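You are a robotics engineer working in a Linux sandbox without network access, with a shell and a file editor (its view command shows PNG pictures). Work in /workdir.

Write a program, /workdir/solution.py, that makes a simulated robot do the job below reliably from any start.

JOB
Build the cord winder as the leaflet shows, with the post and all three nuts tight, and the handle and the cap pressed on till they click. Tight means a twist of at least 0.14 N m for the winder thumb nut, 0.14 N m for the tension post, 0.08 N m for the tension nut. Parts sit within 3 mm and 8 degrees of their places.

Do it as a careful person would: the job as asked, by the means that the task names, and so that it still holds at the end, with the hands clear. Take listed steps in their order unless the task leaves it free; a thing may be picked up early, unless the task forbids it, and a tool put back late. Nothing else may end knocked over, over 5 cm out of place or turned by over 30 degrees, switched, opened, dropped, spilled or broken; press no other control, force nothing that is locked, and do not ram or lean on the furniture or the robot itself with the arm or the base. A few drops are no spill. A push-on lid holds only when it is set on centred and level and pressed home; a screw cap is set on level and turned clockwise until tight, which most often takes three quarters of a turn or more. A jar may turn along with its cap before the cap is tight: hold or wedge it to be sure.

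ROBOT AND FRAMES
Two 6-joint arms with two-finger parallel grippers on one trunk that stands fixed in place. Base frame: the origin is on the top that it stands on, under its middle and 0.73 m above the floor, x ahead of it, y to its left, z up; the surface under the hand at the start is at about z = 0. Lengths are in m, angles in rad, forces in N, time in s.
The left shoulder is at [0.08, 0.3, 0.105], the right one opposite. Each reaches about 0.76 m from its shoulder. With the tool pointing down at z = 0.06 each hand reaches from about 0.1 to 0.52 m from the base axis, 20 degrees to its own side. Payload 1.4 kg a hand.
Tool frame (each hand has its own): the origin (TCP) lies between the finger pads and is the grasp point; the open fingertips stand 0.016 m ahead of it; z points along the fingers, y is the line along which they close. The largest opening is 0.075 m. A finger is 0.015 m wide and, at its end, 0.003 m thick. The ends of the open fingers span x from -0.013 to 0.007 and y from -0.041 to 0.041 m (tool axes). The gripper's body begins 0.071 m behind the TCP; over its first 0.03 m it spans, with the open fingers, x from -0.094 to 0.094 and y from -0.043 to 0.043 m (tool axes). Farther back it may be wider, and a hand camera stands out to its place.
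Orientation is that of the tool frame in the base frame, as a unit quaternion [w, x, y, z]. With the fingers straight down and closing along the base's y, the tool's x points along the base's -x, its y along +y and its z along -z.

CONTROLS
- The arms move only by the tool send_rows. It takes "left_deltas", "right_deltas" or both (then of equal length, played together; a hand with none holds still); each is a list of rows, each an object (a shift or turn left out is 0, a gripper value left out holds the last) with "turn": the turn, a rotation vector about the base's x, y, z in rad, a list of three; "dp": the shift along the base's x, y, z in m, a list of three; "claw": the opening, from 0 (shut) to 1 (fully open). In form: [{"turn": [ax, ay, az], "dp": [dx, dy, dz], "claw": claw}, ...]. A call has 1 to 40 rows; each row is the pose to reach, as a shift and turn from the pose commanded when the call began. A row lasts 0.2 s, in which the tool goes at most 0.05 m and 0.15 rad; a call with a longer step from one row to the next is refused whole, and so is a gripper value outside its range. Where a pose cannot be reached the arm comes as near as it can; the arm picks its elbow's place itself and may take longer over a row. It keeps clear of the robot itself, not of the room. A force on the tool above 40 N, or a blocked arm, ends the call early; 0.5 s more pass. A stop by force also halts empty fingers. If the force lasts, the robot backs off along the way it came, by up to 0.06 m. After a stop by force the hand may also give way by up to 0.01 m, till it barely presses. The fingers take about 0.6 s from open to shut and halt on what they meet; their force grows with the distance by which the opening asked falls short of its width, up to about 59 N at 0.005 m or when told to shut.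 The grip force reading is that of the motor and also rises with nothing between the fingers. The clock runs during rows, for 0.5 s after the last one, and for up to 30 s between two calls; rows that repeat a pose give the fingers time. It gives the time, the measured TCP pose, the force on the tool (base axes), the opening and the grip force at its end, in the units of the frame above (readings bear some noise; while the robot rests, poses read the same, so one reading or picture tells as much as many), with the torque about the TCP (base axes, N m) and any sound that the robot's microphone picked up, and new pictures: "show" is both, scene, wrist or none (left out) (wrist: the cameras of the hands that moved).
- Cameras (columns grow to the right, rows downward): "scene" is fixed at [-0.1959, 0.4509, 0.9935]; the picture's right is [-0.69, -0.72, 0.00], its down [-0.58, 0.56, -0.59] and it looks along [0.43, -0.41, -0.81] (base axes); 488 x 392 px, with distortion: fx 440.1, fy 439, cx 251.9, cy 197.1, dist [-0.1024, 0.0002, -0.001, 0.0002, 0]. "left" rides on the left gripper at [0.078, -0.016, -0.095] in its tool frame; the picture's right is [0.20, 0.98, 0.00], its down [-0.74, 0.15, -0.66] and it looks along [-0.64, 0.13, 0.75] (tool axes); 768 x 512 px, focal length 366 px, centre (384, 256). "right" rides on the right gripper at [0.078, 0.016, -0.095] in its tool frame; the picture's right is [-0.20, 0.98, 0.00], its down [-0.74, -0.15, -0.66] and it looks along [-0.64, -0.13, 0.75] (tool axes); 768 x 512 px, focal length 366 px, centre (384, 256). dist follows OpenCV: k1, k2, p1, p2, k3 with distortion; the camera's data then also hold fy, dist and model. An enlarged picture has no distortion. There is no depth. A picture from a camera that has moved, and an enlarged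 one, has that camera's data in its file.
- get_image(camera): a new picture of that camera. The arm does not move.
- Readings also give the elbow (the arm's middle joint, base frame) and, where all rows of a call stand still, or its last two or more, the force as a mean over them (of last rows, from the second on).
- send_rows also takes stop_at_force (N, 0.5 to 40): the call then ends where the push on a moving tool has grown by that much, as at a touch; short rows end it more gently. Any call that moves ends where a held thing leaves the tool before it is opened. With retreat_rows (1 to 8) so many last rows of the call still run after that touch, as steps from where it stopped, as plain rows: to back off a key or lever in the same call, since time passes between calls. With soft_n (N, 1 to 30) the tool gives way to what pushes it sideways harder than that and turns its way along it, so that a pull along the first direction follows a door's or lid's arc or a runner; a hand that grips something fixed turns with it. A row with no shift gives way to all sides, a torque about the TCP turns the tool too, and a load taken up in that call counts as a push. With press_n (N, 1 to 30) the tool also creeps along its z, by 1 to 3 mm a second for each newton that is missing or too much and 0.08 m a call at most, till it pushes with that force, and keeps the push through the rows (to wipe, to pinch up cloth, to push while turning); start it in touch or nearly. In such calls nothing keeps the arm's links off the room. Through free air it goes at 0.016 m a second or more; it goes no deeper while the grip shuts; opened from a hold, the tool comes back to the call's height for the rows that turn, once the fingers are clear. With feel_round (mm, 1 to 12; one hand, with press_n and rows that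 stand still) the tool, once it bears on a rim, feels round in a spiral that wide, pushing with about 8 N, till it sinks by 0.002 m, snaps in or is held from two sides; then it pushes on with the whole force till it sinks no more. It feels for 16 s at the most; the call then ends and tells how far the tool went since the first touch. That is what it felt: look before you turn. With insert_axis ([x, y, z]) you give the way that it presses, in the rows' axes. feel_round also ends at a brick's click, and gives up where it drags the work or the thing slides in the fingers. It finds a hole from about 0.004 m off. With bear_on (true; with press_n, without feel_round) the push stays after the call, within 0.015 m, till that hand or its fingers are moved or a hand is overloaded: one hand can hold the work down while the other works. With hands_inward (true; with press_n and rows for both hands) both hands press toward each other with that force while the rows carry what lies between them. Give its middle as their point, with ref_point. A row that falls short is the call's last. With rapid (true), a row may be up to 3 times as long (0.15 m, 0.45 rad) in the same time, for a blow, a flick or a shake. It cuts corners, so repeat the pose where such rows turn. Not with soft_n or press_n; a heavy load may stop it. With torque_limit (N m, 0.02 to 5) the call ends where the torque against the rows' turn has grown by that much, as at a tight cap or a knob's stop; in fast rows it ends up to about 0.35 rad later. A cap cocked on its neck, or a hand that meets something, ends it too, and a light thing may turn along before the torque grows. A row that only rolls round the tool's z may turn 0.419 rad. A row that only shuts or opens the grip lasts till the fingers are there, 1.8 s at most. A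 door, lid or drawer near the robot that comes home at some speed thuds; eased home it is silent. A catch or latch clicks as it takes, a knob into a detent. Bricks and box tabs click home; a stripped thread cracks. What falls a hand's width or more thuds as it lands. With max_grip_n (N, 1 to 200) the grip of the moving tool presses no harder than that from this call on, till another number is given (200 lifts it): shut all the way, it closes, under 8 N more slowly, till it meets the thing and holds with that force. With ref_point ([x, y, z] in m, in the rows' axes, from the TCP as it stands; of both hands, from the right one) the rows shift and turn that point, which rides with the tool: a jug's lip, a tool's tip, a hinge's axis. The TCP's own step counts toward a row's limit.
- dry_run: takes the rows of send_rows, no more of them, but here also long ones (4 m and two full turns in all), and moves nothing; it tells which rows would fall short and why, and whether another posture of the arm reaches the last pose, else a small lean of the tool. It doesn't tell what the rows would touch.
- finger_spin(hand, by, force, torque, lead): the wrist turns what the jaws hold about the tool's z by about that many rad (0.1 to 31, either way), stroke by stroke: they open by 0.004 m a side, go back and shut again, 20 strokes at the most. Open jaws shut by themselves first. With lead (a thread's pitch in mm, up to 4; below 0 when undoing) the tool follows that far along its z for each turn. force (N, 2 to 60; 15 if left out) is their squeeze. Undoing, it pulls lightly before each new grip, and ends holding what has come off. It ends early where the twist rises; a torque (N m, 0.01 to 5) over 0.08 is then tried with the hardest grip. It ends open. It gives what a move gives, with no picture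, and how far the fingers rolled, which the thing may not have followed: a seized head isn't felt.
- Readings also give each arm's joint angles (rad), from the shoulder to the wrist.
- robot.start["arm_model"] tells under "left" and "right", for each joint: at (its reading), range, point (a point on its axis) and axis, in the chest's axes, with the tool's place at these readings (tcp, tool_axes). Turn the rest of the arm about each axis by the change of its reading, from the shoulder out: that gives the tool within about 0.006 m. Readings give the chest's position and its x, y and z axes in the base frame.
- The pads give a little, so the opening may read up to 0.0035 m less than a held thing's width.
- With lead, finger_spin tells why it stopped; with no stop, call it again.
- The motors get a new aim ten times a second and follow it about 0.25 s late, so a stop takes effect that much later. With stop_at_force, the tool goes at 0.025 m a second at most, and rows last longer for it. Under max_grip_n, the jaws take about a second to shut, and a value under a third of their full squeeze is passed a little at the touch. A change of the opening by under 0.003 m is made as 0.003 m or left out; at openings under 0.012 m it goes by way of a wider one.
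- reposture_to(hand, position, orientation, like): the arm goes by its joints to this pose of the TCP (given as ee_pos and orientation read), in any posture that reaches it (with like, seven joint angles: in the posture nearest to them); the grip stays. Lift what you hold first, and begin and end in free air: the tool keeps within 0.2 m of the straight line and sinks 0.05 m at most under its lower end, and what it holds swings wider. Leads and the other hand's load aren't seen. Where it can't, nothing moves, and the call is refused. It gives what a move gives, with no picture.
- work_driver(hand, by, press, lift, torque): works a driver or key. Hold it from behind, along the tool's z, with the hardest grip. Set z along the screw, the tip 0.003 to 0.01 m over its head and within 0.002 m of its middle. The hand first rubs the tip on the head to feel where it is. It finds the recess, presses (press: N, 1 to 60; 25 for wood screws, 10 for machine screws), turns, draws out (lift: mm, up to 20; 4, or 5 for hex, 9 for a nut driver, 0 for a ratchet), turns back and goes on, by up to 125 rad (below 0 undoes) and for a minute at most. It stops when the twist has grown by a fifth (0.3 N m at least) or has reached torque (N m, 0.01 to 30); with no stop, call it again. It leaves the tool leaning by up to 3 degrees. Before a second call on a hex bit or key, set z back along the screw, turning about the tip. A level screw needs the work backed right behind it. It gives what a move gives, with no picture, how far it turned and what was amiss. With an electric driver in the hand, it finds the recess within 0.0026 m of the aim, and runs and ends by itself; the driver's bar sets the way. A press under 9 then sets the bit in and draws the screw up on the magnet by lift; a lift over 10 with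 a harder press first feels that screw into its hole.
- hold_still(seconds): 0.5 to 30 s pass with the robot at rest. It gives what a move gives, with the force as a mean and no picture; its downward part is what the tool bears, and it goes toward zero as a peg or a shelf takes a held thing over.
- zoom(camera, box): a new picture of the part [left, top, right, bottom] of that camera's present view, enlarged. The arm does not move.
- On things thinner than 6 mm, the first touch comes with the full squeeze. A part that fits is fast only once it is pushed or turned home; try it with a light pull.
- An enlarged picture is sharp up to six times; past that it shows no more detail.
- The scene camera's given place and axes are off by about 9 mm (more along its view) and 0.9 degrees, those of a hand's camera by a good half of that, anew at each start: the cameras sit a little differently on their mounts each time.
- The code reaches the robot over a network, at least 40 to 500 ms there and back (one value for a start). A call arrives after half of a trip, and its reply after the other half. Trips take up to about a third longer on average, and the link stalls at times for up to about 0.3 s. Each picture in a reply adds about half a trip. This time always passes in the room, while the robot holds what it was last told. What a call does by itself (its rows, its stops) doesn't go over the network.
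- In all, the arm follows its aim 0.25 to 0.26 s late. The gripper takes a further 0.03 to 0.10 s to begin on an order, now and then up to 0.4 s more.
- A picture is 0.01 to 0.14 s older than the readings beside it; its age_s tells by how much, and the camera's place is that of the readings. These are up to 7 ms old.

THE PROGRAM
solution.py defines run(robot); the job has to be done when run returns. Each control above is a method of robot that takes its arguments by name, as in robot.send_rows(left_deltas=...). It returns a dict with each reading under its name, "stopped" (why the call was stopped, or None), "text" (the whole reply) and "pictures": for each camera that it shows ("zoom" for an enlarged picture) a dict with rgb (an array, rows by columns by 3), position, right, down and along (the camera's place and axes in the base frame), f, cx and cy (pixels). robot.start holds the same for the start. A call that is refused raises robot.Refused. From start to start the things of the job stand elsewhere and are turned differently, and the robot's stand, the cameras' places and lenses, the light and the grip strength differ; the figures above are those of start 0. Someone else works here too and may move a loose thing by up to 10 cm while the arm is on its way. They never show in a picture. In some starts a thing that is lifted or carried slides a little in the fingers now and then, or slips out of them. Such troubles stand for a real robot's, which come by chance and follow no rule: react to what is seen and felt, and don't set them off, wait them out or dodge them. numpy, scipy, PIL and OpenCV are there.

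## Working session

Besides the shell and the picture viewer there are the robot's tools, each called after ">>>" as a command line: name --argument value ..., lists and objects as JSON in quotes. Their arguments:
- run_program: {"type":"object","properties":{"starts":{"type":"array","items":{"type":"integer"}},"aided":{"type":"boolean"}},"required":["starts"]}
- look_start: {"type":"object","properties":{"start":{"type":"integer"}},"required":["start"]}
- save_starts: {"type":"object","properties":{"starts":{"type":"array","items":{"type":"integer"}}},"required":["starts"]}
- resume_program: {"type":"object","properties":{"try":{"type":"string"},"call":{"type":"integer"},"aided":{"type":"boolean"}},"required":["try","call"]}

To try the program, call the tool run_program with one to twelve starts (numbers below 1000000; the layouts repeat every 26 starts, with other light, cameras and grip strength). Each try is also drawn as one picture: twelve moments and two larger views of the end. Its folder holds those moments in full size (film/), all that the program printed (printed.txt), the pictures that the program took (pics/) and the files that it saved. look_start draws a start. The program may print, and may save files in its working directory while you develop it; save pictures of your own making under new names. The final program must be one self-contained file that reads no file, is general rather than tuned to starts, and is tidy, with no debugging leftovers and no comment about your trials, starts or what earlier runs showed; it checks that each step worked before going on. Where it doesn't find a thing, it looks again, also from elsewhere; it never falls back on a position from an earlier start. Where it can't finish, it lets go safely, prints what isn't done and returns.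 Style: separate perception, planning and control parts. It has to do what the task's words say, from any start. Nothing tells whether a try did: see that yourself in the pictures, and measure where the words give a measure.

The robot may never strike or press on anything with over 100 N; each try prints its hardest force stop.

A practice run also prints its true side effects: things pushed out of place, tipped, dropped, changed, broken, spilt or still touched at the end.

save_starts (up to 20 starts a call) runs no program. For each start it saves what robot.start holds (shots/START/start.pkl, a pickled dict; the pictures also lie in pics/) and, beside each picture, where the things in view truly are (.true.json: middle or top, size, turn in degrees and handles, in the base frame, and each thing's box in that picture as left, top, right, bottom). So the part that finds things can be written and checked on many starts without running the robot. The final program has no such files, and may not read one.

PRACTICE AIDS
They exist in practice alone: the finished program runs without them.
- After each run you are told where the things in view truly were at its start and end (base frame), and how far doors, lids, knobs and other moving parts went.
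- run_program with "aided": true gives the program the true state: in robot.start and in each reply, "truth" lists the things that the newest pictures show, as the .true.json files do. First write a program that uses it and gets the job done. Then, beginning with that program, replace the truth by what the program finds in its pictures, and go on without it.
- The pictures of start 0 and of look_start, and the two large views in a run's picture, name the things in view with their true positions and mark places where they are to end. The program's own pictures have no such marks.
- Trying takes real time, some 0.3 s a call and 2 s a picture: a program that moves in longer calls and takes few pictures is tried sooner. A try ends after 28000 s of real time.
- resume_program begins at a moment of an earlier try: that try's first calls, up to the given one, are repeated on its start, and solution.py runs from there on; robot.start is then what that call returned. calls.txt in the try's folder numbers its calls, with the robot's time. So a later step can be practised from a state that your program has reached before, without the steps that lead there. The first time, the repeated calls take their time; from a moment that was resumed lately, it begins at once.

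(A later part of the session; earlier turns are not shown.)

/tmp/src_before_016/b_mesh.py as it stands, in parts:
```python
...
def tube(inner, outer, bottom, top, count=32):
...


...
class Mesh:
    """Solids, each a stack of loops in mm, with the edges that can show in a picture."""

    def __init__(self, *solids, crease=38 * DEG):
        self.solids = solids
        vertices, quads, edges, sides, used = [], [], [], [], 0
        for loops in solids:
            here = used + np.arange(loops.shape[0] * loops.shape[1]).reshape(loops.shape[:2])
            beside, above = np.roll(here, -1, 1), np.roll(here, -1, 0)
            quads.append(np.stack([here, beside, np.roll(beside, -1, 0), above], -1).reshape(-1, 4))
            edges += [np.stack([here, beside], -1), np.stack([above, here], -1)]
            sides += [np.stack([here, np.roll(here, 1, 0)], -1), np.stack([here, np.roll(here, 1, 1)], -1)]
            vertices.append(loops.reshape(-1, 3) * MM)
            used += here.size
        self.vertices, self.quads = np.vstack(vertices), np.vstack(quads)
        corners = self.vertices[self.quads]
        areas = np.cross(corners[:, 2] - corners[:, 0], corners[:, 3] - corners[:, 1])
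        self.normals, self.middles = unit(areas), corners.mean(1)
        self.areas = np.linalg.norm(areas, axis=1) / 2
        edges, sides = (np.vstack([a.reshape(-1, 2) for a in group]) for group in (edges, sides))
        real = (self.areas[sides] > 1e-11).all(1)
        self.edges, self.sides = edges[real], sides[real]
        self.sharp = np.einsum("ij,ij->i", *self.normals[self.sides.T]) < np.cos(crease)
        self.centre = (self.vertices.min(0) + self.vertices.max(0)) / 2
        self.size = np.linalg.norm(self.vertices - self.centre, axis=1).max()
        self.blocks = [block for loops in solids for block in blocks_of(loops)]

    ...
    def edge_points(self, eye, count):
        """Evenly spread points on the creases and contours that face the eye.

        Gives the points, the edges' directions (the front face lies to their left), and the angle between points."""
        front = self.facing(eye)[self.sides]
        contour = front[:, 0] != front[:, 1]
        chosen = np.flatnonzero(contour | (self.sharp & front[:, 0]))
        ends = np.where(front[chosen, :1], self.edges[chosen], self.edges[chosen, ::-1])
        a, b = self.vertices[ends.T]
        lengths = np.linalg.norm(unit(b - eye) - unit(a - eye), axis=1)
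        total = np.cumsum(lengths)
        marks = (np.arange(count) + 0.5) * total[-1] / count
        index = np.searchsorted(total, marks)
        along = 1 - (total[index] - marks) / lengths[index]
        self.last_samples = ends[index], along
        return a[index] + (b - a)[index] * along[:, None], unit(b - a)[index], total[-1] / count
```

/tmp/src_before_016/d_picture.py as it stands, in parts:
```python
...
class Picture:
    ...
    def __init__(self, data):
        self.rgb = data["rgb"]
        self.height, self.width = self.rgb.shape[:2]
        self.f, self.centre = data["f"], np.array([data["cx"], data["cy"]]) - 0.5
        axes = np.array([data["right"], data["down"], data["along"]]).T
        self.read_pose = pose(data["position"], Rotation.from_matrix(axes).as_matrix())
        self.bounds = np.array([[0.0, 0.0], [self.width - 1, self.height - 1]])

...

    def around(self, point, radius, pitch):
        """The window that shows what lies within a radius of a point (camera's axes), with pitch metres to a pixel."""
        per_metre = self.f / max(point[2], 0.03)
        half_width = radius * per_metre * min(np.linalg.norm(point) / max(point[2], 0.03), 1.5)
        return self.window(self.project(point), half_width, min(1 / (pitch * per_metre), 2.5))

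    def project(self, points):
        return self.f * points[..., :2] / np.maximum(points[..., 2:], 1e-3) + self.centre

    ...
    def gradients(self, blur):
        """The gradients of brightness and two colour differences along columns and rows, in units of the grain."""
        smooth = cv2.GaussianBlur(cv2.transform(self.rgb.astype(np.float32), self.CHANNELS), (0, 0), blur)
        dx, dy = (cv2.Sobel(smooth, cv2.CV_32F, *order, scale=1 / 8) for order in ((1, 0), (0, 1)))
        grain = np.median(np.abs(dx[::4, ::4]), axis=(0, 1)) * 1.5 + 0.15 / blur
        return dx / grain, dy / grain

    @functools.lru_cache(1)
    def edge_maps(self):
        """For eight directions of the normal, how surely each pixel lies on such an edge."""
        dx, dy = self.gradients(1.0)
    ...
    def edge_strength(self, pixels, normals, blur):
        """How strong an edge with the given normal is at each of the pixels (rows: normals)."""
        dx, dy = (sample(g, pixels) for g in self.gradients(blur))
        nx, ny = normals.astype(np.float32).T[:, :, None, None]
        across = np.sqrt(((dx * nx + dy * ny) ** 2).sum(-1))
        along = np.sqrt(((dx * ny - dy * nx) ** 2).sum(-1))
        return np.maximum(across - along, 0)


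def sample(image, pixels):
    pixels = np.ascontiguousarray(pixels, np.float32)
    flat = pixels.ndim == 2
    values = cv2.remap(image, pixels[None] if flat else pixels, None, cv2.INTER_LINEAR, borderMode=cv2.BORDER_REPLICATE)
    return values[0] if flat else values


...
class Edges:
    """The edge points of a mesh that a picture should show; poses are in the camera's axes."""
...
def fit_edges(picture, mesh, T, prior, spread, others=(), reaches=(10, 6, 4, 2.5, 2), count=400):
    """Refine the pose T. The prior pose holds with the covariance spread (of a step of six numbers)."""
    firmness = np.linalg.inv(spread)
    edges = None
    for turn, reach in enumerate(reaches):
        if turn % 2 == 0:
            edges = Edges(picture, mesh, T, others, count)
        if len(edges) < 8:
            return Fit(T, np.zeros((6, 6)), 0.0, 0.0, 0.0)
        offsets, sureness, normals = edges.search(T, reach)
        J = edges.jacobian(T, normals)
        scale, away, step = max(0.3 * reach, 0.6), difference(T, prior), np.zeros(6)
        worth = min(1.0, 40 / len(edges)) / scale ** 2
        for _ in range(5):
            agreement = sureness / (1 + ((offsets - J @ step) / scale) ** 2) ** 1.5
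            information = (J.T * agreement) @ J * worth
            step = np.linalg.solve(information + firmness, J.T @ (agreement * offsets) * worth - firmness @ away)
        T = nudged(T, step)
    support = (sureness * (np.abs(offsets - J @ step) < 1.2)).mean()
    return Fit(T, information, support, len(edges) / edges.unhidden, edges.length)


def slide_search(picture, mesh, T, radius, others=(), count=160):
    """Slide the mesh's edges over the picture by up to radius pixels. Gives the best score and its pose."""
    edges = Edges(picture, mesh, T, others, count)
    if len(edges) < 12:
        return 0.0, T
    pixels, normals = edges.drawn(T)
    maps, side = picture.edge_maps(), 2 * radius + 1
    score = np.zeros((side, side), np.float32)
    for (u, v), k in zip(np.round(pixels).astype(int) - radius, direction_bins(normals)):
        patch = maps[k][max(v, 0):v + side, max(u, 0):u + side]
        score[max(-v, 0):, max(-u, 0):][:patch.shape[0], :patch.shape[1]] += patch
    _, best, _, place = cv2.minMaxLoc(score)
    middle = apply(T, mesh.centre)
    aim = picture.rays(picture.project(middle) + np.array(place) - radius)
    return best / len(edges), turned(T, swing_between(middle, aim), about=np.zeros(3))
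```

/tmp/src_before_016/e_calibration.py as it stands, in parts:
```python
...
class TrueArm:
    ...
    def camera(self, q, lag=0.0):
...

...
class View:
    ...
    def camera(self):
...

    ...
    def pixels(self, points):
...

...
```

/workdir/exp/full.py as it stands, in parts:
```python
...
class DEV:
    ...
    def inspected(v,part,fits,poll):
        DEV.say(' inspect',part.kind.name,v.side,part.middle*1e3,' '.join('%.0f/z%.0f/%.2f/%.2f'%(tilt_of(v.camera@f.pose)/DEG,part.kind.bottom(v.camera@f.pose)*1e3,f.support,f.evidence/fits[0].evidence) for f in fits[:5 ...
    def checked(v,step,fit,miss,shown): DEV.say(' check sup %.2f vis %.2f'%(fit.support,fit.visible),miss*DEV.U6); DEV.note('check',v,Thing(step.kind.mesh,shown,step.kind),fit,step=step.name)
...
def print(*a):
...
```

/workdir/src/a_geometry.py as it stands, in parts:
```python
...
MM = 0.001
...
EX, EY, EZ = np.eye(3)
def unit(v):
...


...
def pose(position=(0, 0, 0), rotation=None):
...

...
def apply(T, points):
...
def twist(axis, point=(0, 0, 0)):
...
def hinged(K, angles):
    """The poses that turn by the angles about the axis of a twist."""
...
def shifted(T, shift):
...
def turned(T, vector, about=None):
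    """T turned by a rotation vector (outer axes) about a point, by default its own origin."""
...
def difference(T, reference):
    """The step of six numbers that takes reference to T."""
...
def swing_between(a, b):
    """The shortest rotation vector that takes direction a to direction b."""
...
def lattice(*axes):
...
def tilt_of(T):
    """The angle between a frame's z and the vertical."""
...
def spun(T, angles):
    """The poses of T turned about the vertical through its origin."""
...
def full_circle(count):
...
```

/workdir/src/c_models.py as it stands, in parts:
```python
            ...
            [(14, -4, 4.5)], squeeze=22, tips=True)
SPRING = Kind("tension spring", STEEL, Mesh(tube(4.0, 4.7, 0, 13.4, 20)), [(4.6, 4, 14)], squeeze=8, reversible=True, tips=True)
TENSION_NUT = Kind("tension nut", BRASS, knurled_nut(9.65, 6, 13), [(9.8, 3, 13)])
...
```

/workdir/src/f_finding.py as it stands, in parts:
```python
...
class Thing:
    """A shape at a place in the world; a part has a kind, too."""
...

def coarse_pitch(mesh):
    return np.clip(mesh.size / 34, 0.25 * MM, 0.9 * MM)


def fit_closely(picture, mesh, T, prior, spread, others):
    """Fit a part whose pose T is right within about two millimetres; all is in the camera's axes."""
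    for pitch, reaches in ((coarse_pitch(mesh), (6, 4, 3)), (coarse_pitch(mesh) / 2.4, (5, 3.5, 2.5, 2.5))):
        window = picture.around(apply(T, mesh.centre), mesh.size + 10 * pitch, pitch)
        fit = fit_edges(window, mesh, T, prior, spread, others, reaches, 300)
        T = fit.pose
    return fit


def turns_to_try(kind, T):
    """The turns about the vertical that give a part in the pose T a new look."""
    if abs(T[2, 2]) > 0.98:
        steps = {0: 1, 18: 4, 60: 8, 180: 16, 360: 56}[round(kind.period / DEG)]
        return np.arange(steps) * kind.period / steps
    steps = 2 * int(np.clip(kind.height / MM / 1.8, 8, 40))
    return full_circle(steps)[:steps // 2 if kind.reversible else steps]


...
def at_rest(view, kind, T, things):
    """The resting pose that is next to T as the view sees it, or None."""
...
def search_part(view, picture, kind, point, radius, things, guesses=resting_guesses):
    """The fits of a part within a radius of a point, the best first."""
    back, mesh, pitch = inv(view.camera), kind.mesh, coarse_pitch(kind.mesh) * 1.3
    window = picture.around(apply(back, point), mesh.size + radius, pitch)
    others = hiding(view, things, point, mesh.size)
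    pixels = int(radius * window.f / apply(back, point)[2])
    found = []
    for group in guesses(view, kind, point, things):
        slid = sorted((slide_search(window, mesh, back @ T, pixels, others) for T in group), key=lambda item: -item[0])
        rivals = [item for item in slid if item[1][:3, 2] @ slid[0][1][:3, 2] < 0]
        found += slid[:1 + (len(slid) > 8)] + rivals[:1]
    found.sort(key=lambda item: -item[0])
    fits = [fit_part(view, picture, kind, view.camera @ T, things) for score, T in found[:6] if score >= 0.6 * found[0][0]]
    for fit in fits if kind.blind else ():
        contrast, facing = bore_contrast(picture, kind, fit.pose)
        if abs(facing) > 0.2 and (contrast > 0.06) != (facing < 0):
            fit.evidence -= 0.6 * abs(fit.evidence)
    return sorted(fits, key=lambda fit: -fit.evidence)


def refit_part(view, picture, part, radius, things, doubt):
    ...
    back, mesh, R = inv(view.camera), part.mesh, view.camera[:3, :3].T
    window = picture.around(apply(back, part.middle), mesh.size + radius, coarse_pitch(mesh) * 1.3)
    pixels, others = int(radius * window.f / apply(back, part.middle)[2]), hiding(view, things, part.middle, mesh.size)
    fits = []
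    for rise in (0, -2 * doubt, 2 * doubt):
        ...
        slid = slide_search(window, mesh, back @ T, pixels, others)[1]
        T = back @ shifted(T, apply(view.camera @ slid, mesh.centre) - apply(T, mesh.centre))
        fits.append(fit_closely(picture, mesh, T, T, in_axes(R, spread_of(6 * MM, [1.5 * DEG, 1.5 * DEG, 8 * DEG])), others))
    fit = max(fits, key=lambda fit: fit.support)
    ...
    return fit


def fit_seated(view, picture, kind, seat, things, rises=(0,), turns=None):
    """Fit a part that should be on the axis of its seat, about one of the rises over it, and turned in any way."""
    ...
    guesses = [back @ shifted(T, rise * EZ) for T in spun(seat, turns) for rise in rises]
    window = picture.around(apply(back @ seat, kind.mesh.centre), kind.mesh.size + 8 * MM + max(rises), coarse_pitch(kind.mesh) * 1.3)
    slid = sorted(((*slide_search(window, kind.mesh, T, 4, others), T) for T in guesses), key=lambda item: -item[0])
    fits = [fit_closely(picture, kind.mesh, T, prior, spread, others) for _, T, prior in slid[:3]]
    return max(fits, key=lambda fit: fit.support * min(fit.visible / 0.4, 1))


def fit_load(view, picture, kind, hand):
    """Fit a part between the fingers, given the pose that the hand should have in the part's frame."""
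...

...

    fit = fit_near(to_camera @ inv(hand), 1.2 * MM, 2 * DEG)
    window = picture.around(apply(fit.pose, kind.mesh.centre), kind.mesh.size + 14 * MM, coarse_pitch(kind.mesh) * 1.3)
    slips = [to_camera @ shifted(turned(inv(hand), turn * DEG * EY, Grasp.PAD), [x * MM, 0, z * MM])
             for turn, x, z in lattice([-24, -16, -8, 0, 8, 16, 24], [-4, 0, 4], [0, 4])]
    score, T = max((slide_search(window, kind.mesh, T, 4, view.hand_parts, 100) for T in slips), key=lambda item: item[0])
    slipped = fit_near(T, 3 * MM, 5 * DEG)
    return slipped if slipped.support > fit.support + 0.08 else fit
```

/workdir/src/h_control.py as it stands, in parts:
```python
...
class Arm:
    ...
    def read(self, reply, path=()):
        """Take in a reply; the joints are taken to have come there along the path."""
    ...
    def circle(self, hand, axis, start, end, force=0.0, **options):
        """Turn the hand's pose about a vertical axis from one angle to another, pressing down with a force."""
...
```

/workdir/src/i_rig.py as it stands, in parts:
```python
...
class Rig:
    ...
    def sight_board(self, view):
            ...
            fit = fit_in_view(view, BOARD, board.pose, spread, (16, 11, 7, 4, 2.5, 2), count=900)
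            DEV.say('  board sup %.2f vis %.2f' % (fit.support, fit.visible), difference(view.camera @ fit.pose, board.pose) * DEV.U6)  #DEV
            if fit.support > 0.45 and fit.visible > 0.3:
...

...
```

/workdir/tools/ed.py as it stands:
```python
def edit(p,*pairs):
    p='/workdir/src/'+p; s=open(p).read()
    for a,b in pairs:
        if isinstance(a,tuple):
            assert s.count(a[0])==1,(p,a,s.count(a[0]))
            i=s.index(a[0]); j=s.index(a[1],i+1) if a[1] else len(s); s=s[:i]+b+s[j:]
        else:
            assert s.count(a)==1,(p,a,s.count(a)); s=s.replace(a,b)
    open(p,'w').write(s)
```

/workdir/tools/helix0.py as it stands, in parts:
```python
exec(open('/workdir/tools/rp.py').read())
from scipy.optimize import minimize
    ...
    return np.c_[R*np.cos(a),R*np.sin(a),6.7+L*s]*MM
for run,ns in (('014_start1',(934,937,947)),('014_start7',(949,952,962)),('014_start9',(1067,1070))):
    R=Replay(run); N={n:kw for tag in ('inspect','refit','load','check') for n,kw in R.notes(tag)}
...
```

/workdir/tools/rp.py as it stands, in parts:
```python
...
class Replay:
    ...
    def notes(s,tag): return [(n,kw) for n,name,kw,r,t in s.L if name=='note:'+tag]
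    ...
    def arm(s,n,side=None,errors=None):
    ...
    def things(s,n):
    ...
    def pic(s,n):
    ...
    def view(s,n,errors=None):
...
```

View /workdir/v/seen.png

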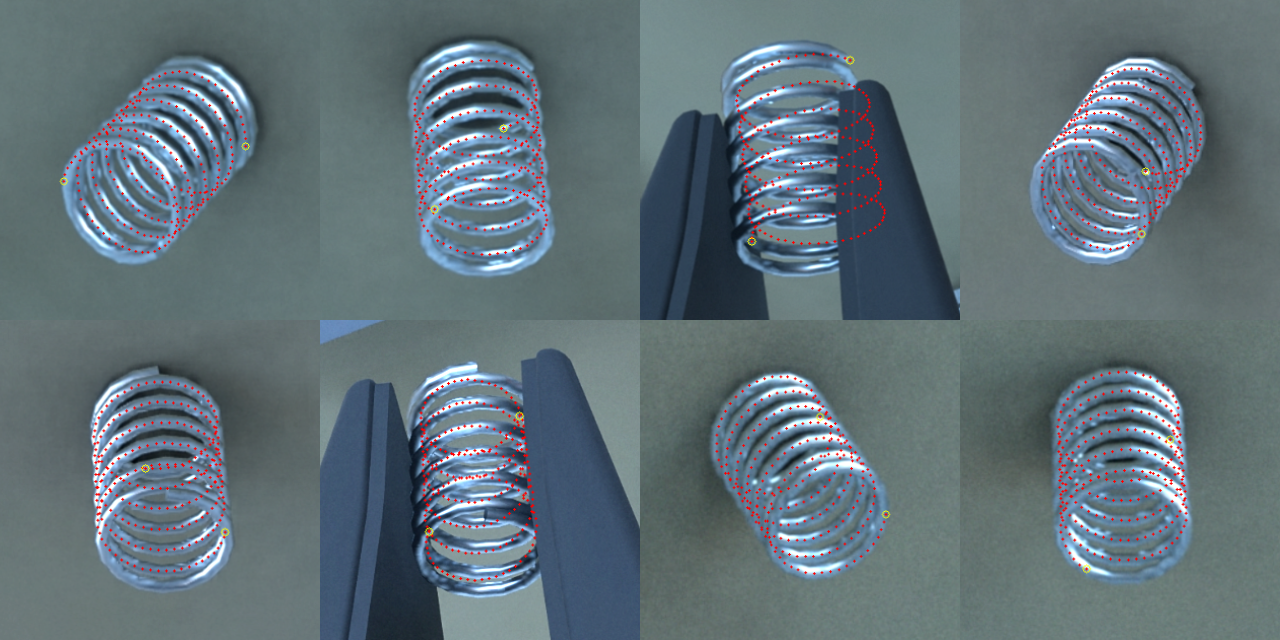

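```bash
cd /workdir && cat > /tmp/e3.py <<'EOF'
exec(open('/workdir/tools/ed.py').read())
edit('b_mesh.py',
('''with the edges that can show in a picture."""

''','''with the edges that can show in a picture."""

    wire, phases = 0.0, np.zeros(1)

'''),
("        self.blocks = [block","""        # The metres to a pixel at which it is searched for, fitted roughly and fitted finely.
        self.pitches = np.clip(self.size / 34, 0.25 * MM, 0.9 * MM) * np.array([1.3, 1, 1 / 2.4])
        self.blocks = [block"""),
("        self.last_samples = ends[index], along\n",""),
("total[-1] / count\n        index","total[-1] / count\n        index"))
open('/workdir/src/b_mesh.py','a').write('''

class Coil(Mesh):
    """A spring: a tube to the touch, and a shining wire to the eye. heights: where each of its turns begins or ends, in mm."""

    wire, phases = 0.9 * MM, full_circle(4)

    def __init__(self, radius, heights):
        super().__init__(tube(radius - 0.4, radius + 0.4, 0, heights[0] + heights[-1], 20))
        self.radius, self.heights, self.pitches = radius, heights, np.array([0.22, 0.15, 0.17]) * MM

    def hides(self, eye, points):
        return np.zeros(len(points), bool)

    def edge_points(self, eye, count):
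        turns = np.linspace(0, len(self.heights) - 1, count)
        points = np.c_[self.radius * np.cos(2 * np.pi * turns), self.radius * np.sin(2 * np.pi * turns),
                       np.interp(turns, np.arange(len(self.heights)), self.heights)] * MM
        return points, unit(np.gradient(points, axis=0)), 9 * self.size / np.linalg.norm(eye) / count
''')
edit('c_models.py',("Mesh(tube(4.0, 4.7, 0, 13.4, 20)), [(4.6, 4, 14)]","Coil(4.35, [0.45, *np.linspace(1.35, 12.35, 6), 13.25]), [(4.7, 4, 14)]"))
edit('d_picture.py',
("        self.bounds = np.array([[0.0, 0.0], [self.width - 1, self.height - 1]])","        self.bounds, self.wire = np.array([[0.0, 0.0], [self.width - 1, self.height - 1]]), 0.0"),
(("    def around(","    def project("),'''    def around(self, mesh, point, spare, pitch):
        """The window that shows a mesh at a point (camera's axes) with some room to spare, and pitch metres to a pixel."""
        depth = max(point[2], 0.03)
        half_width = (mesh.size + spare) * self.f / depth * min(np.linalg.norm(point) / depth, 1.5)
        window = self.window(self.project(point), half_width, min(depth / (pitch * self.f), 2.5))
        window.wire = mesh.wire * window.f / depth
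        return window

'''),
('''in units of the grain."""
''','''in units of the grain.

        In a window that shows a wire, bright lines as wide as that take the place of edges."""
        if self.wire:
            smooth = cv2.GaussianBlur(np.log(self.rgb[..., 2] + np.float32(5)), (0, 0), 0.3 * self.wire) * 5 * self.wire ** 2
            xx, xy, yy = (cv2.Sobel(np.float32(smooth), cv2.CV_32F, *order, scale=-1 / 4) for order in ((2, 0), (1, 1), (0, 2)))
            strength, angle = np.maximum(np.hypot(xx - yy, 2 * xy) + xx + yy, 0) / 2, np.arctan2(2 * xy, xx - yy) / 2
            return (strength * np.cos(angle))[..., None], (strength * np.sin(angle))[..., None]
'''),
("dx, dy = (sample(g, pixels) for g","dx, dy = (np.atleast_3d(sample(g, pixels)) for g"),
(("def slide_search(","    edges = Edges(picture, mesh, T, others, count)\n    if len(edges) < 12"),'''def slide_search(picture, mesh, T, radius, others=(), count=160):
    """Slide the mesh's edges over the picture by up to radius pixels. Gives the best score and its pose."""
    return max((slide(picture, mesh, each, radius, others, count) for each in spun(T, mesh.phases)), key=lambda item: item[0])


def slide(picture, mesh, T, radius, others, count):
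'''))
edit('f_finding.py',
(("def coarse_pitch(","def fit_closely("),""),
("""    for pitch, reaches in ((coarse_pitch(mesh), (6, 4, 3)), (coarse_pitch(mesh) / 2.4, (5, 3.5, 2.5, 2.5))):
        window = picture.around(apply(T, mesh.centre), mesh.size + 10 * pitch, pitch)""","""    for pitch, reaches in zip(mesh.pitches[1:], [(6, 4, 3), (5, 3.5, 2.5, 2.5)]):
        window = picture.around(mesh, apply(T, mesh.centre), 10 * pitch, pitch)"""),
("    steps = 2 * int(np.clip(kind.height / MM / 1.8, 8, 40))","    steps = 2 * int(np.clip(kind.height / MM / 1.8, 18 if kind.mesh.wire else 8, 40))"),
("""    back, mesh, pitch = inv(view.camera), kind.mesh, coarse_pitch(kind.mesh) * 1.3
    window = picture.around(apply(back, point), mesh.size + radius, pitch)""","""    back, mesh = inv(view.camera), kind.mesh
    window = picture.around(mesh, apply(back, point), radius, mesh.pitches[0])"""),
("picture.around(apply(back, part.middle), mesh.size + radius, coarse_pitch(mesh) * 1.3)","picture.around(mesh, apply(back, part.middle), radius, mesh.pitches[0])"),
("        T = back @ shifted(T, apply(view.camera @ slid, mesh.centre) - apply(T, mesh.centre))\n","        T = turned(slid, swing_between(slid[:3, 2], R @ T[:3, 2]), apply(slid, mesh.centre))\n"),
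("picture.around(apply(back @ seat, kind.mesh.centre), kind.mesh.size + 8 * MM + max(rises), coarse_pitch(kind.mesh) * 1.3)","picture.around(kind.mesh, apply(back @ seat, kind.mesh.centre), 8 * MM + max(rises), kind.mesh.pitches[0])"),
("fit_closely(picture, kind.mesh, T, prior, spread, others) for _, T, prior in slid[:3]","fit_closely(picture, kind.mesh, T, pose(prior[:3, 3], T[:3, :3]), spread, others) for _, T, prior in slid[:3]"),
("picture.around(apply(fit.pose, kind.mesh.centre), kind.mesh.size + 14 * MM, coarse_pitch(kind.mesh) * 1.3)","picture.around(kind.mesh, apply(fit.pose, kind.mesh.centre), 14 * MM, kind.mesh.pitches[0])"))
EOF
python /tmp/e3.py; grep -n "around(\|coarse_pitch" src/*.py | grep -v "f_finding\|def around"; cat > tools/t15.py <<'EOF'
exec(open('/workdir/tools/rp.py').read())
np.set_printoptions(precision=1)
tiles=[]; U6=np.array([1e3]*3+[1/DEG]*3)
for run,ns in (('014_start1',(934,937,947,961)),('014_start7',(949,952,962,980)),('014_start9',(1067,1070,1079,1086,1092,1108,1121,1124,1133,1136,1139,1142,1145))):
    R=Replay(run); N={n:(tag,kw) for tag in ('inspect','refit','load','check') for n,kw in R.notes(tag)}
    for n in ns:
        tag,kw=N[n]; v=R.view(kw['view'],kw['errors']); pic=R.pic(n); th=[t for t in R.things(n) if t.kind is not SPRING]; t0=time.time()
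        part=Thing(SPRING.mesh,kw['pose'],SPRING)
        if tag in('inspect','refit'): fits=search_part(v,pic,SPRING,part.middle,16*MM,th)
        elif tag=='load': fits=[fit_load(v,pic,SPRING,kw['hand'])]; print('    ',difference(v.arm.mount@fits[0].pose,inv(kw['hand']))*U6)
        else: fits=[fit_seated(v,pic,SPRING,kw['pose'],th,[0,.004,.008,.02])]
        f=fits[0]; print(run[-1],n,tag,apply(v.camera@f.pose,SPRING.mesh.centre)*1e3,' '.join('%.0f/%.2f'%(tilt_of(v.camera@g.pose)/DEG,g.support) for g in fits),'vis %.2f'%f.visible,'%.1fs'%(time.time()-t0))
        w=pic.around(SPRING.mesh,apply(kw['fit'][0],SPRING.mesh.centre),3*MM,0.11*MM); t=np.clip(w.rgb*(110/np.median(w.rgb)),0,255).astype(np.uint8)
        cv2.polylines(t,[(w.project(apply(f.pose,SPRING.mesh.edge_points(EZ,300)[0]))*16).astype(np.int32)],False,(255,0,0),1,cv2.LINE_AA,4)
        t=cv2.resize(t,(190,190),interpolation=cv2.INTER_AREA); cv2.putText(t,run[-1]+'/'+str(n),(3,14),0,0.5,(255,255,0),1); tiles.append(t)
cv2.imwrite('/workdir/v/seen.png',np.vstack([np.hstack(tiles[i:i+7]) for i in range(0,len(tiles),7)])[:,:,::-1])
EOF
python tools/t15.py
```

```text
1 934 inspect [ 569.  -113.8    6.8] 0/0.46 154/0.31 90/0.24 vis 1.00 0.5s
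1 937 refit [ 568.3 -113.4    6.7] 0/0.48 138/0.32 138/0.32 21/0.23 vis 1.00 0.5s
     [-0.3  0.1  0.3  0.2  0.2  0.2]
1 947 load [ 406.8 -148.9   92.4] 0/0.18 vis 0.83 0.3s
1 961 check [ 405.7 -149.8   58.9] 1/0.33 vis 0.79 0.2s
7 949 inspect [ 371.3 -330.4    6.8] 0/0.50 15/0.34 vis 1.00 0.4s
7 952 refit [ 371.4 -329.4    6.8] 0/0.53 vis 1.00 0.4s
     [ 1.6 -0.7 -0.8  0.2  3.1  0.3]
7 962 load [ 394.5 -151.4   94.2] 3/0.26 vis 0.95 0.3s
7 980 check [ 394.7 -149.6   59.9] 1/0.34 vis 0.79 0.2s
9 1067 inspect [ 181.4 -150.9    6.8] 0/0.45 159/0.26 vis 1.00 0.4s
9 1070 refit [ 181.6 -151.     6.8] 0/0.52 vis 1.00 0.4s
     [-0.1  0.2 -0.   0.  -0.4  0.1]
9 1079 load [ 284.6 -181.5   93.4] 0/0.24 vis 0.85 0.3s
     [ 0.1 -0.1 -0.1  0.1  0.2  0.2]
9 1086 load [ 285.7 -184.5   77.3] 0/0.21 vis 0.89 0.3s
9 1092 check [ 286.  -182.1   61.9] 0/0.11 vis 0.75 0.2s
9 1108 inspect [ 230.7 -178.9    4.8] 90/0.56 90/0.52 109/0.19 vis 1.00 0.6s
9 1121 inspect [ 237.2 -267.     8.8] 90/0.56 92/0.29 vis 1.00 0.4s
9 1124 inspect [ 238.3 -265.7    4.7] 90/0.47 90/0.43 vis 1.00 0.5s
9 1133 inspect [ 238.1 -266.4    5. ] 90/0.52 89/0.51 vis 1.00 0.4s
9 1136 inspect [ 238.2 -265.9    4.8] 90/0.47 22/0.36 22/0.36 vis 1.00 0.4s
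9 1139 inspect [ 238.1 -264.     7.3] 91/0.48 88/0.31 vis 1.00 0.4s
9 1142 inspect [ 237.3 -267.2    7.5] 89/0.52 89/0.52 vis 1.00 0.4s
9 1145 refit [ 235.8 -257.8    7.5] 58/0.50 58/0.50 159/0.19 vis 1.00 0.7s
```

View /workdir/v/seen.png

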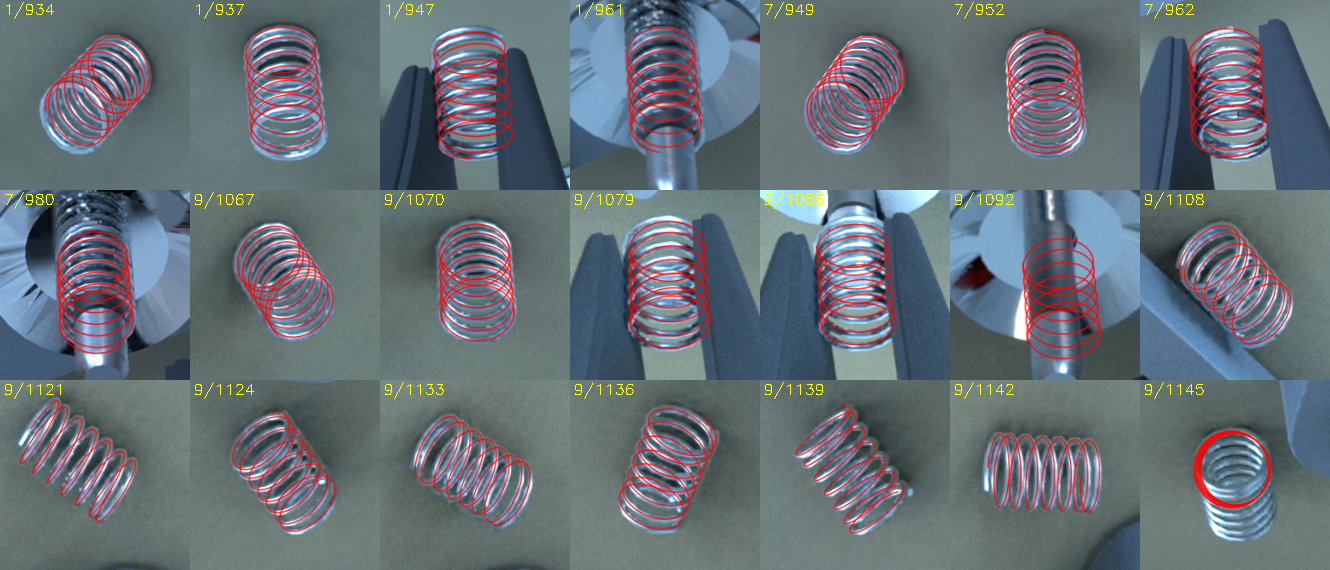

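```bash
cd /workdir && cat > tools/helix1.py <<'EOF'
exec(open('/workdir/tools/rp.py').read())
from scipy.optimize import minimize
np.set_printoptions(precision=2)
def helix(p,ph,n=280):
    R,pa,pe,na,ne=p; s=np.linspace(-1,1,n)*(na/2+ne); a=2*np.pi*s+ph
    z=np.interp(s,[-na/2-ne,-na/2,na/2,na/2+ne],[-na/2*pa-ne*pe,-na/2*pa,na/2*pa,na/2*pa+ne*pe])
    return np.c_[R*np.cos(a),R*np.sin(a),z]*MM
D=[]
for run,ns in (('014_start1',(934,937)),('014_start7',(949,952)),('014_start9',(1067,1070,1108,1121,1124,1133,1136,1142))):
    R=Replay(run); N={n:(tag,kw) for tag in ('inspect','refit') for n,kw in R.notes(tag)}
    for n in ns:
        tag,kw=N[n]; v=R.view(kw['view'],kw['errors']); pic=R.pic(n); th=[t for t in R.things(n) if t.kind is not SPRING]
        f=search_part(v,pic,SPRING,apply(kw['pose'],SPRING.mesh.centre),16*MM,th)[0]; T=inv(v.camera)@at_rest(v,SPRING,v.camera@f.pose,th)@pose(SPRING.mesh.centre)
        w=pic.around(SPRING.mesh,T[:3,3],3*MM,0.07*MM); b=np.log(w.rgb[...,2].astype(np.float32)+5)
        D.append([w,np.tanh((cv2.GaussianBlur(b,(0,0),3.5)-cv2.GaussianBlur(b,(0,0),16))/0.15),T])
print([t['size'] for c in R.calls.values() if isinstance(c[2],dict) for t in c[2].get('truth',[]) if 'spring' in t['name']][:1])
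def P(d,x,p): return d[0].project(apply(shifted(turned(d[2],x[2:5]*0.05),np.r_[x[:2],0]*MM),helix(p,x[5])))
def fitall(p):
    out=[]
    for d in D:
        f=lambda x:-sample(d[1],P(d,x,p)).mean()+0.01*x[2:5]@x[2:5]
        c=sorted((np.r_[dx,dy,0,0,0,ph] for dx,dy,ph in lattice(np.arange(-1.2,1.3,.4),np.arange(-1.2,1.3,.4),np.arange(0,6.2,0.8))),key=f)
        out.append(min((minimize(f,x,method='Powell',options=dict(xtol=3e-2,ftol=1e-3,direc=np.eye(6)*0.2)) for x in c[:2]),key=lambda r:r.fun))
    return out
best=None
for p in ([4.5,2.25,1.1,5,1],[4.5,2.25,0.9,5.5,.75],[4.5,2.25,0.5,6,.5],[4.5,2.25,0.5,5.5,1],[4.5,2.25,0.3,6,.75]):
    p=np.array(p); o=fitall(p)
    for _ in range(2):
        p[:3]=minimize(lambda y:-np.mean([sample(d[1],P(d,r.x,np.r_[y,p[3:]])).mean() for d,r in zip(D,o)]),p[:3],method='Nelder-Mead').x; o=fitall(p)
    s=np.mean([r.fun for r in o]); print(p,'%.3f'%s)
    if best is None or s<best[0]: best=s,p,o
s,p,o=best; tiles=[]
for d,r in zip(D,o):
    t=np.clip(d[0].rgb*(110/np.median(d[0].rgb)),0,255).astype(np.uint8); u=P(d,r.x,p)
    cv2.polylines(t,[(u*16).astype(np.int32)],False,(255,0,0),1,cv2.LINE_AA,4)
    for e in u[[0,-1]]: cv2.circle(t,tuple(e.round().astype(int).tolist()),4,(255,255,0),1)
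    tiles.append(cv2.resize(t,(260,260),interpolation=cv2.INTER_AREA))
cv2.imwrite('/workdir/v/seen.png',np.vstack([np.hstack(tiles[i:i+4]) for i in range(0,len(tiles),4)])[:,:,::-1])
EOF
python tools/helix1.py
```

```text
[[0.009, 0.01, 0.014]]
[4.32 2.26 0.9  5.   1.  ] -0.655
[4.31 2.23 0.36 5.5  0.75] -0.650
[ 4.3   2.2  -0.59  6.    0.5 ] -0.632
[ 4.31  2.24 -0.29  5.5   1.  ] -0.652
[ 4.28  2.2  -1.07  6.    0.75] -0.638
```

View /workdir/v/seen.png

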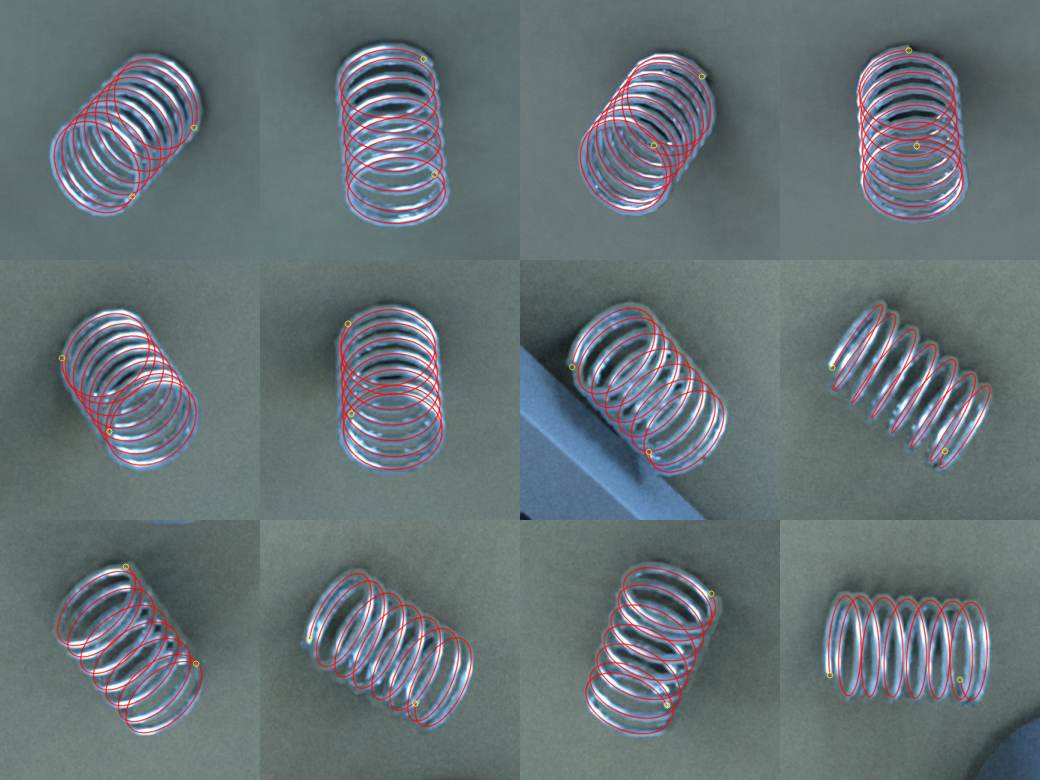

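```bash
cd /workdir && cat > /tmp/e4.py <<'EOF'
exec(open('/workdir/tools/ed.py').read())
edit('b_mesh.py',("0.9 * MM, full_circle(4)","0.9 * MM, full_circle(6)"),
("np.array([0.22, 0.15, 0.17])","np.array([0.25, 0.12, 0.2])"),
("9 * self.size / np.linalg.norm(eye) / count","(4 + 7 * np.linalg.norm(unit(eye)[:2])) * self.size / np.linalg.norm(eye) / count"))
edit('c_models.py',("Coil(4.35, [0.45, *np.linspace(1.35, 12.35, 6), 13.25])","Coil(4.32, [0.45, *np.linspace(1.35, 12.65, 6), 13.55])"))
edit('d_picture.py',
("        self.bounds, self.wire = np.array([[0.0, 0.0], [self.width - 1, self.height - 1]]), 0.0","        self.bounds = np.array([[0.0, 0.0], [self.width - 1, self.height - 1]])"),
("""        window.wire = mesh.wire * window.f / depth
        return window
""","""        return Shine(window, mesh.wire * window.f / depth) if mesh.wire else window
"""),
(('''in units of the grain.

''','        smooth = cv2.GaussianBlur(cv2.transform('),'in units of the grain."""\n'),
("dx, dy = (np.atleast_3d(sample(g, pixels)) for g","dx, dy = (sample(g, pixels) for g"),
("def sample(image","""class Shine:
    \"\"\"A window in which bright wires, some pixels wide, take the place of edges.\"\"\"

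    def __init__(self, window, width):
        self.f, self.project, self.rays, self.contains = window.f, window.project, window.rays, window.contains
        near, far = (cv2.GaussianBlur(np.log(window.rgb[..., 2] + np.float32(5)), (0, 0), share * width) for share in (0.2, 1.3))
        self.shine = cv2.GaussianBlur(np.tanh((near - far) / 0.13), (0, 0), 0.2 * width)

    def edge_maps(self):
        return [self.shine] * 8

    def edge_strength(self, pixels, *_):
        return 12 * np.maximum(sample(self.shine, pixels), 0)


def sample(image"""))
EOF
python /tmp/e4.py; sed -i 's/w=pic.around(SPRING.mesh,/w=pic.around(Mesh(*SPRING.mesh.solids),/' tools/t15.py; python tools/t15.py
```

```text
1 934 inspect [ 569.4 -113.4    7. ] 0/0.61 180/0.51 180/0.51 0/0.50 vis 1.00 0.6s
1 937 refit [ 567.9 -113.5    7. ] 0/0.51 133/0.57 79/0.45 18/0.39 vis 1.00 0.6s
     [-0.4 -0.1 -0.1 -0.  -0.5 -0.1]
1 947 load [ 406.7 -149.1   92.9] 0/0.26 vis 0.84 0.4s
1 961 check [ 400.3 -150.1   51.9] 131/0.30 vis 0.53 0.2s
7 949 inspect [ 371.9 -330.7    6.9] 180/0.57 180/0.52 0/0.51 90/0.35 vis 1.00 0.5s
7 952 refit [ 371.9 -329.8    6.9] 180/0.60 180/0.54 0/0.56 vis 1.00 0.6s
     [ 0.  -0.1  0.3  0.   0.4 -0. ]
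7 962 load [ 395.3 -150.2   93.4] 0/0.20 vis 0.94 0.4s
7 980 check [ 387.9 -151.8   58.2] 94/0.28 vis 0.88 0.2s
9 1067 inspect [ 181.4 -151.1    6.9] 180/0.54 0/0.51 0/0.46 0/0.46 vis 1.00 0.5s
9 1070 refit [ 181.6 -151.1    6.9] 180/0.58 0/0.56 0/0.49 0/0.49 vis 1.00 0.6s
     [ 0.3  0.2  0.  -0.   0.5 -0.2]
9 1079 load [ 284.4 -181.6   93.4] 1/0.31 vis 0.85 0.4s
     [ 11.    0.9   4.6 -93.4   0.2  73.1]
9 1086 load [ 275.8 -194.4   61.5] 104/0.31 vis 0.25 0.4s
9 1092 check [ 283.6 -189.6   55.2] 91/0.21 vis 0.68 0.2s
9 1108 inspect [ 230.7 -178.8    4.7] 90/0.56 90/0.56 142/0.50 vis 1.00 0.8s
9 1121 inspect [ 238.4 -266.3    4.7] 90/0.52 vis 1.00 0.4s
9 1124 inspect [ 238.4 -266.1    4.8] 90/0.53 90/0.53 vis 1.00 0.6s
9 1133 inspect [ 238.1 -266.3    4.7] 90/0.50 90/0.50 90/0.43 89/0.42 vis 1.00 0.6s
9 1136 inspect [ 238.3 -266.1    5.3] 89/0.53 90/0.42 vis 1.00 0.5s
9 1139 inspect [ 237.2 -265.5    4.7] 90/0.54 90/0.54 90/0.40 90/0.24 vis 1.00 0.7s
9 1142 inspect [ 239.2 -265.9    4.8] 90/0.58 90/0.20 90/0.20 vis 1.00 0.5s
9 1145 refit [ 238.1 -266.1    4.8] 90/0.44 123/0.43 vis 1.00 0.8s
```

View /workdir/v/seen.png

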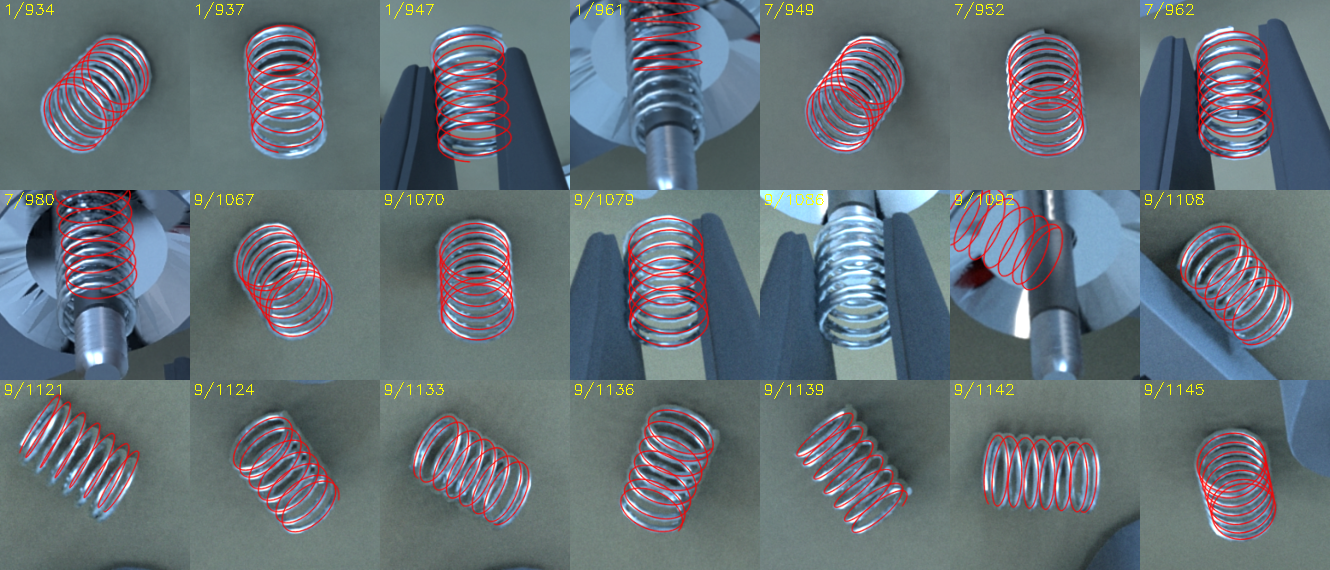

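```bash
cd /workdir && grep -n "def spun" -A4 src/a_geometry.py; python - <<'EOF'
exec(open('/workdir/tools/ed.py').read())
edit('d_picture.py',("for each in spun(T, mesh.phases))","for each in T @ mesh.phases)"))
edit('b_mesh.py',("0.0, np.zeros(1)","0.0, np.eye(4)[None]"),("0.9 * MM, full_circle(6)","0.9 * MM, hinged(twist(EZ), full_circle(6))"))
EOF
python tools/t15.py
```

```text
128:def spun(T, angles):
129-    """The poses of T turned about the vertical through its origin."""
130-    return hinged(twist(EZ, T[:3, 3]), angles) @ T
131-
132-
1 934 inspect [ 569.3 -113.5    7. ] 0/0.60 90/0.36 vis 1.00 0.5s
1 937 refit [ 568.8 -113.2    7. ] 0/0.64 vis 1.00 0.5s
     [  -0.7   -0.3    1.2  -76.1    0.  -162.1]
1 947 load [ 408.  -148.9   91.9] 2/0.38 vis 0.82 0.5s
1 961 check [ 405.6 -149.7   60.1] 0/0.42 vis 0.79 0.2s
7 949 inspect [ 371.7 -330.6    6.9] 0/0.57 vis 1.00 0.4s
7 952 refit [ 371.8 -329.7    6.9] 0/0.60 92/0.43 vis 1.00 0.5s
     [ -2.8  -0.2   4.1 -13.2   8.9 -58.7]
7 962 load [ 399.2 -148.1   90. ] 10/0.29 vis 0.93 0.5s
7 980 check [ 394.5 -149.7   58.8] 0/0.36 vis 0.79 0.2s
9 1067 inspect [ 181.3 -151.2    6.9] 0/0.51 vis 1.00 0.4s
9 1070 refit [ 181.6 -151.1    6.9] 0/0.56 84/0.35 vis 1.00 0.5s
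     [ 0.3  0.2  0.  -0.   0.5 -0.2]
9 1079 load [ 284.4 -181.6   93.4] 1/0.31 vis 0.85 0.5s
     [ 0.3 -0.1 -0.1  0.1  0.3  0.2]
9 1086 load [ 285.6 -184.5   77.5] 1/0.21 vis 0.89 0.5s
9 1092 check [ 285.9 -182.5   61.9] 1/0.21 vis 0.77 0.2s
9 1108 inspect [ 230.7 -178.5    4.7] 90/0.58 90/0.56 vis 1.00 0.8s
9 1121 inspect [ 239.5 -265.4    4.4] 92/0.62 91/0.54 vis 1.00 0.5s
9 1124 inspect [ 238.3 -265.9    4.8] 90/0.54 90/0.54 vis 1.00 0.6s
9 1133 inspect [ 238.1 -266.3    4.7] 90/0.50 90/0.50 vis 1.00 0.5s
9 1136 inspect [ 238.3 -266.1    4.7] 89/0.54 90/0.50 vis 1.00 0.5s
9 1139 inspect [ 237.2 -265.2    4.7] 90/0.55 90/0.54 vis 1.00 0.5s
9 1142 inspect [ 239.1 -265.7    4.8] 90/0.59 90/0.58 vis 1.00 0.5s
9 1145 refit [ 238.3 -266.5    4.7] 90/0.43 90/0.42 vis 1.00 0.8s
```

View /workdir/v/seen.png

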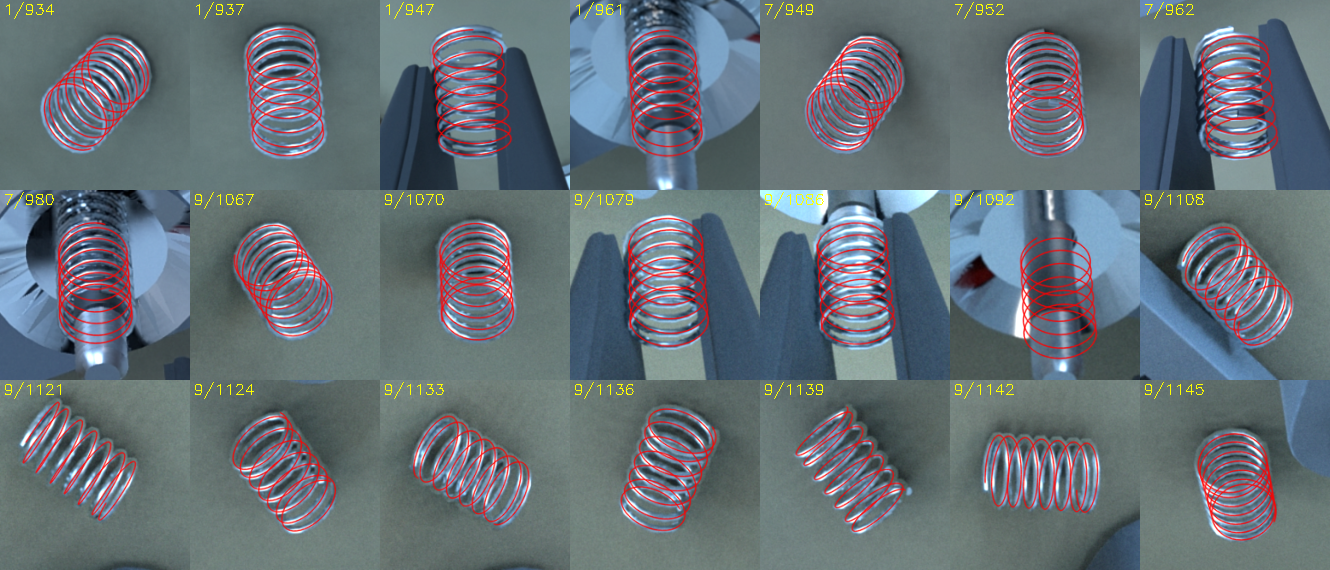

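```bash
cd /workdir && python - <<'EOF'
exec(open('/workdir/tools/ed.py').read())
edit('d_picture.py',(("        near, far = (cv2.G","    def edge_maps(self):\n        return [self.shine]"),'''        sheen = np.log(window.rgb + np.float32(5)) @ np.float32([0, -0.45, 1])
        near, far = (cv2.GaussianBlur(sheen, (0, 0), share * width) for share in (0.2, 1.3))
        self.shine = cv2.GaussianBlur(np.tanh((near - far) / 0.08), (0, 0), 0.2 * width)

'''))
edit('f_finding.py',("    score, T = max((slide_search(window, kind.mesh, T, 4, view.hand_parts, 100) for T in slips), key=lambda item: item[0])\n",
"    pixels = max(4, int(1.8 * MM / kind.mesh.pitches[0]))\n    _, T = max((slide_search(window, kind.mesh, T, pixels, view.hand_parts, 100) for T in slips), key=lambda item: item[0])\n"))
EOF
python tools/t15.py
```

```text
1 934 inspect [ 569.3 -113.5    7. ] 0/0.64 90/0.37 vis 1.00 0.4s
1 937 refit [ 568.8 -113.2    6.9] 0/0.66 82/0.49 vis 1.00 0.5s
     [-0.5 -0.1  0.  -0.  -0.8 -0.1]
1 947 load [ 406.8 -149.1   92.9] 1/0.24 vis 0.84 0.4s
1 961 check [ 405.5 -149.8   59.9] 0/0.39 vis 0.79 0.2s
7 949 inspect [ 371.7 -330.6    6.9] 0/0.58 vis 1.00 0.4s
7 952 refit [ 371.8 -329.7    6.9] 0/0.63 92/0.43 vis 1.00 0.5s
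     [ 0.7 -0.1  0.2 -0.   0.8 -0.1]
7 962 load [ 394.8 -150.5   93.4] 1/0.29 vis 0.93 0.5s
7 980 check [ 394.5 -149.7   58.8] 0/0.35 vis 0.79 0.2s
9 1067 inspect [ 181.3 -151.2    6.9] 0/0.56 vis 1.00 0.4s
9 1070 refit [ 181.6 -151.1    6.9] 0/0.60 90/0.37 vis 1.00 0.5s
     [ 0.3  0.2 -0.1  0.   0.6 -0.2]
9 1079 load [ 284.3 -181.6   93.5] 1/0.38 vis 0.86 0.5s
     [ 0.3 -0.  -0.2  0.   0.4  0.1]
9 1086 load [ 285.5 -184.5   77.5] 1/0.20 vis 0.89 0.5s
9 1092 check [ 286.1 -182.4   58.1] 1/0.20 vis 0.69 0.2s
9 1108 inspect [ 230.7 -178.5    4.7] 90/0.56 90/0.55 vis 1.00 0.7s
9 1121 inspect [ 238.8 -265.7    4.6] 92/0.62 91/0.55 vis 1.00 0.4s
9 1124 inspect [ 238.3 -265.9    4.8] 90/0.55 90/0.55 vis 1.00 0.5s
9 1133 inspect [ 238.1 -266.3    4.7] 90/0.49 90/0.48 vis 1.00 0.4s
9 1136 inspect [ 238.3 -266.1    4.7] 90/0.52 90/0.51 vis 1.00 0.4s
9 1139 inspect [ 237.2 -265.2    4.7] 90/0.54 90/0.54 vis 1.00 0.5s
9 1142 inspect [ 239.1 -265.6    4.8] 90/0.57 90/0.57 vis 1.00 0.4s
9 1145 refit [ 238.3 -266.6    4.7] 90/0.47 90/0.44 vis 1.00 0.8s
```

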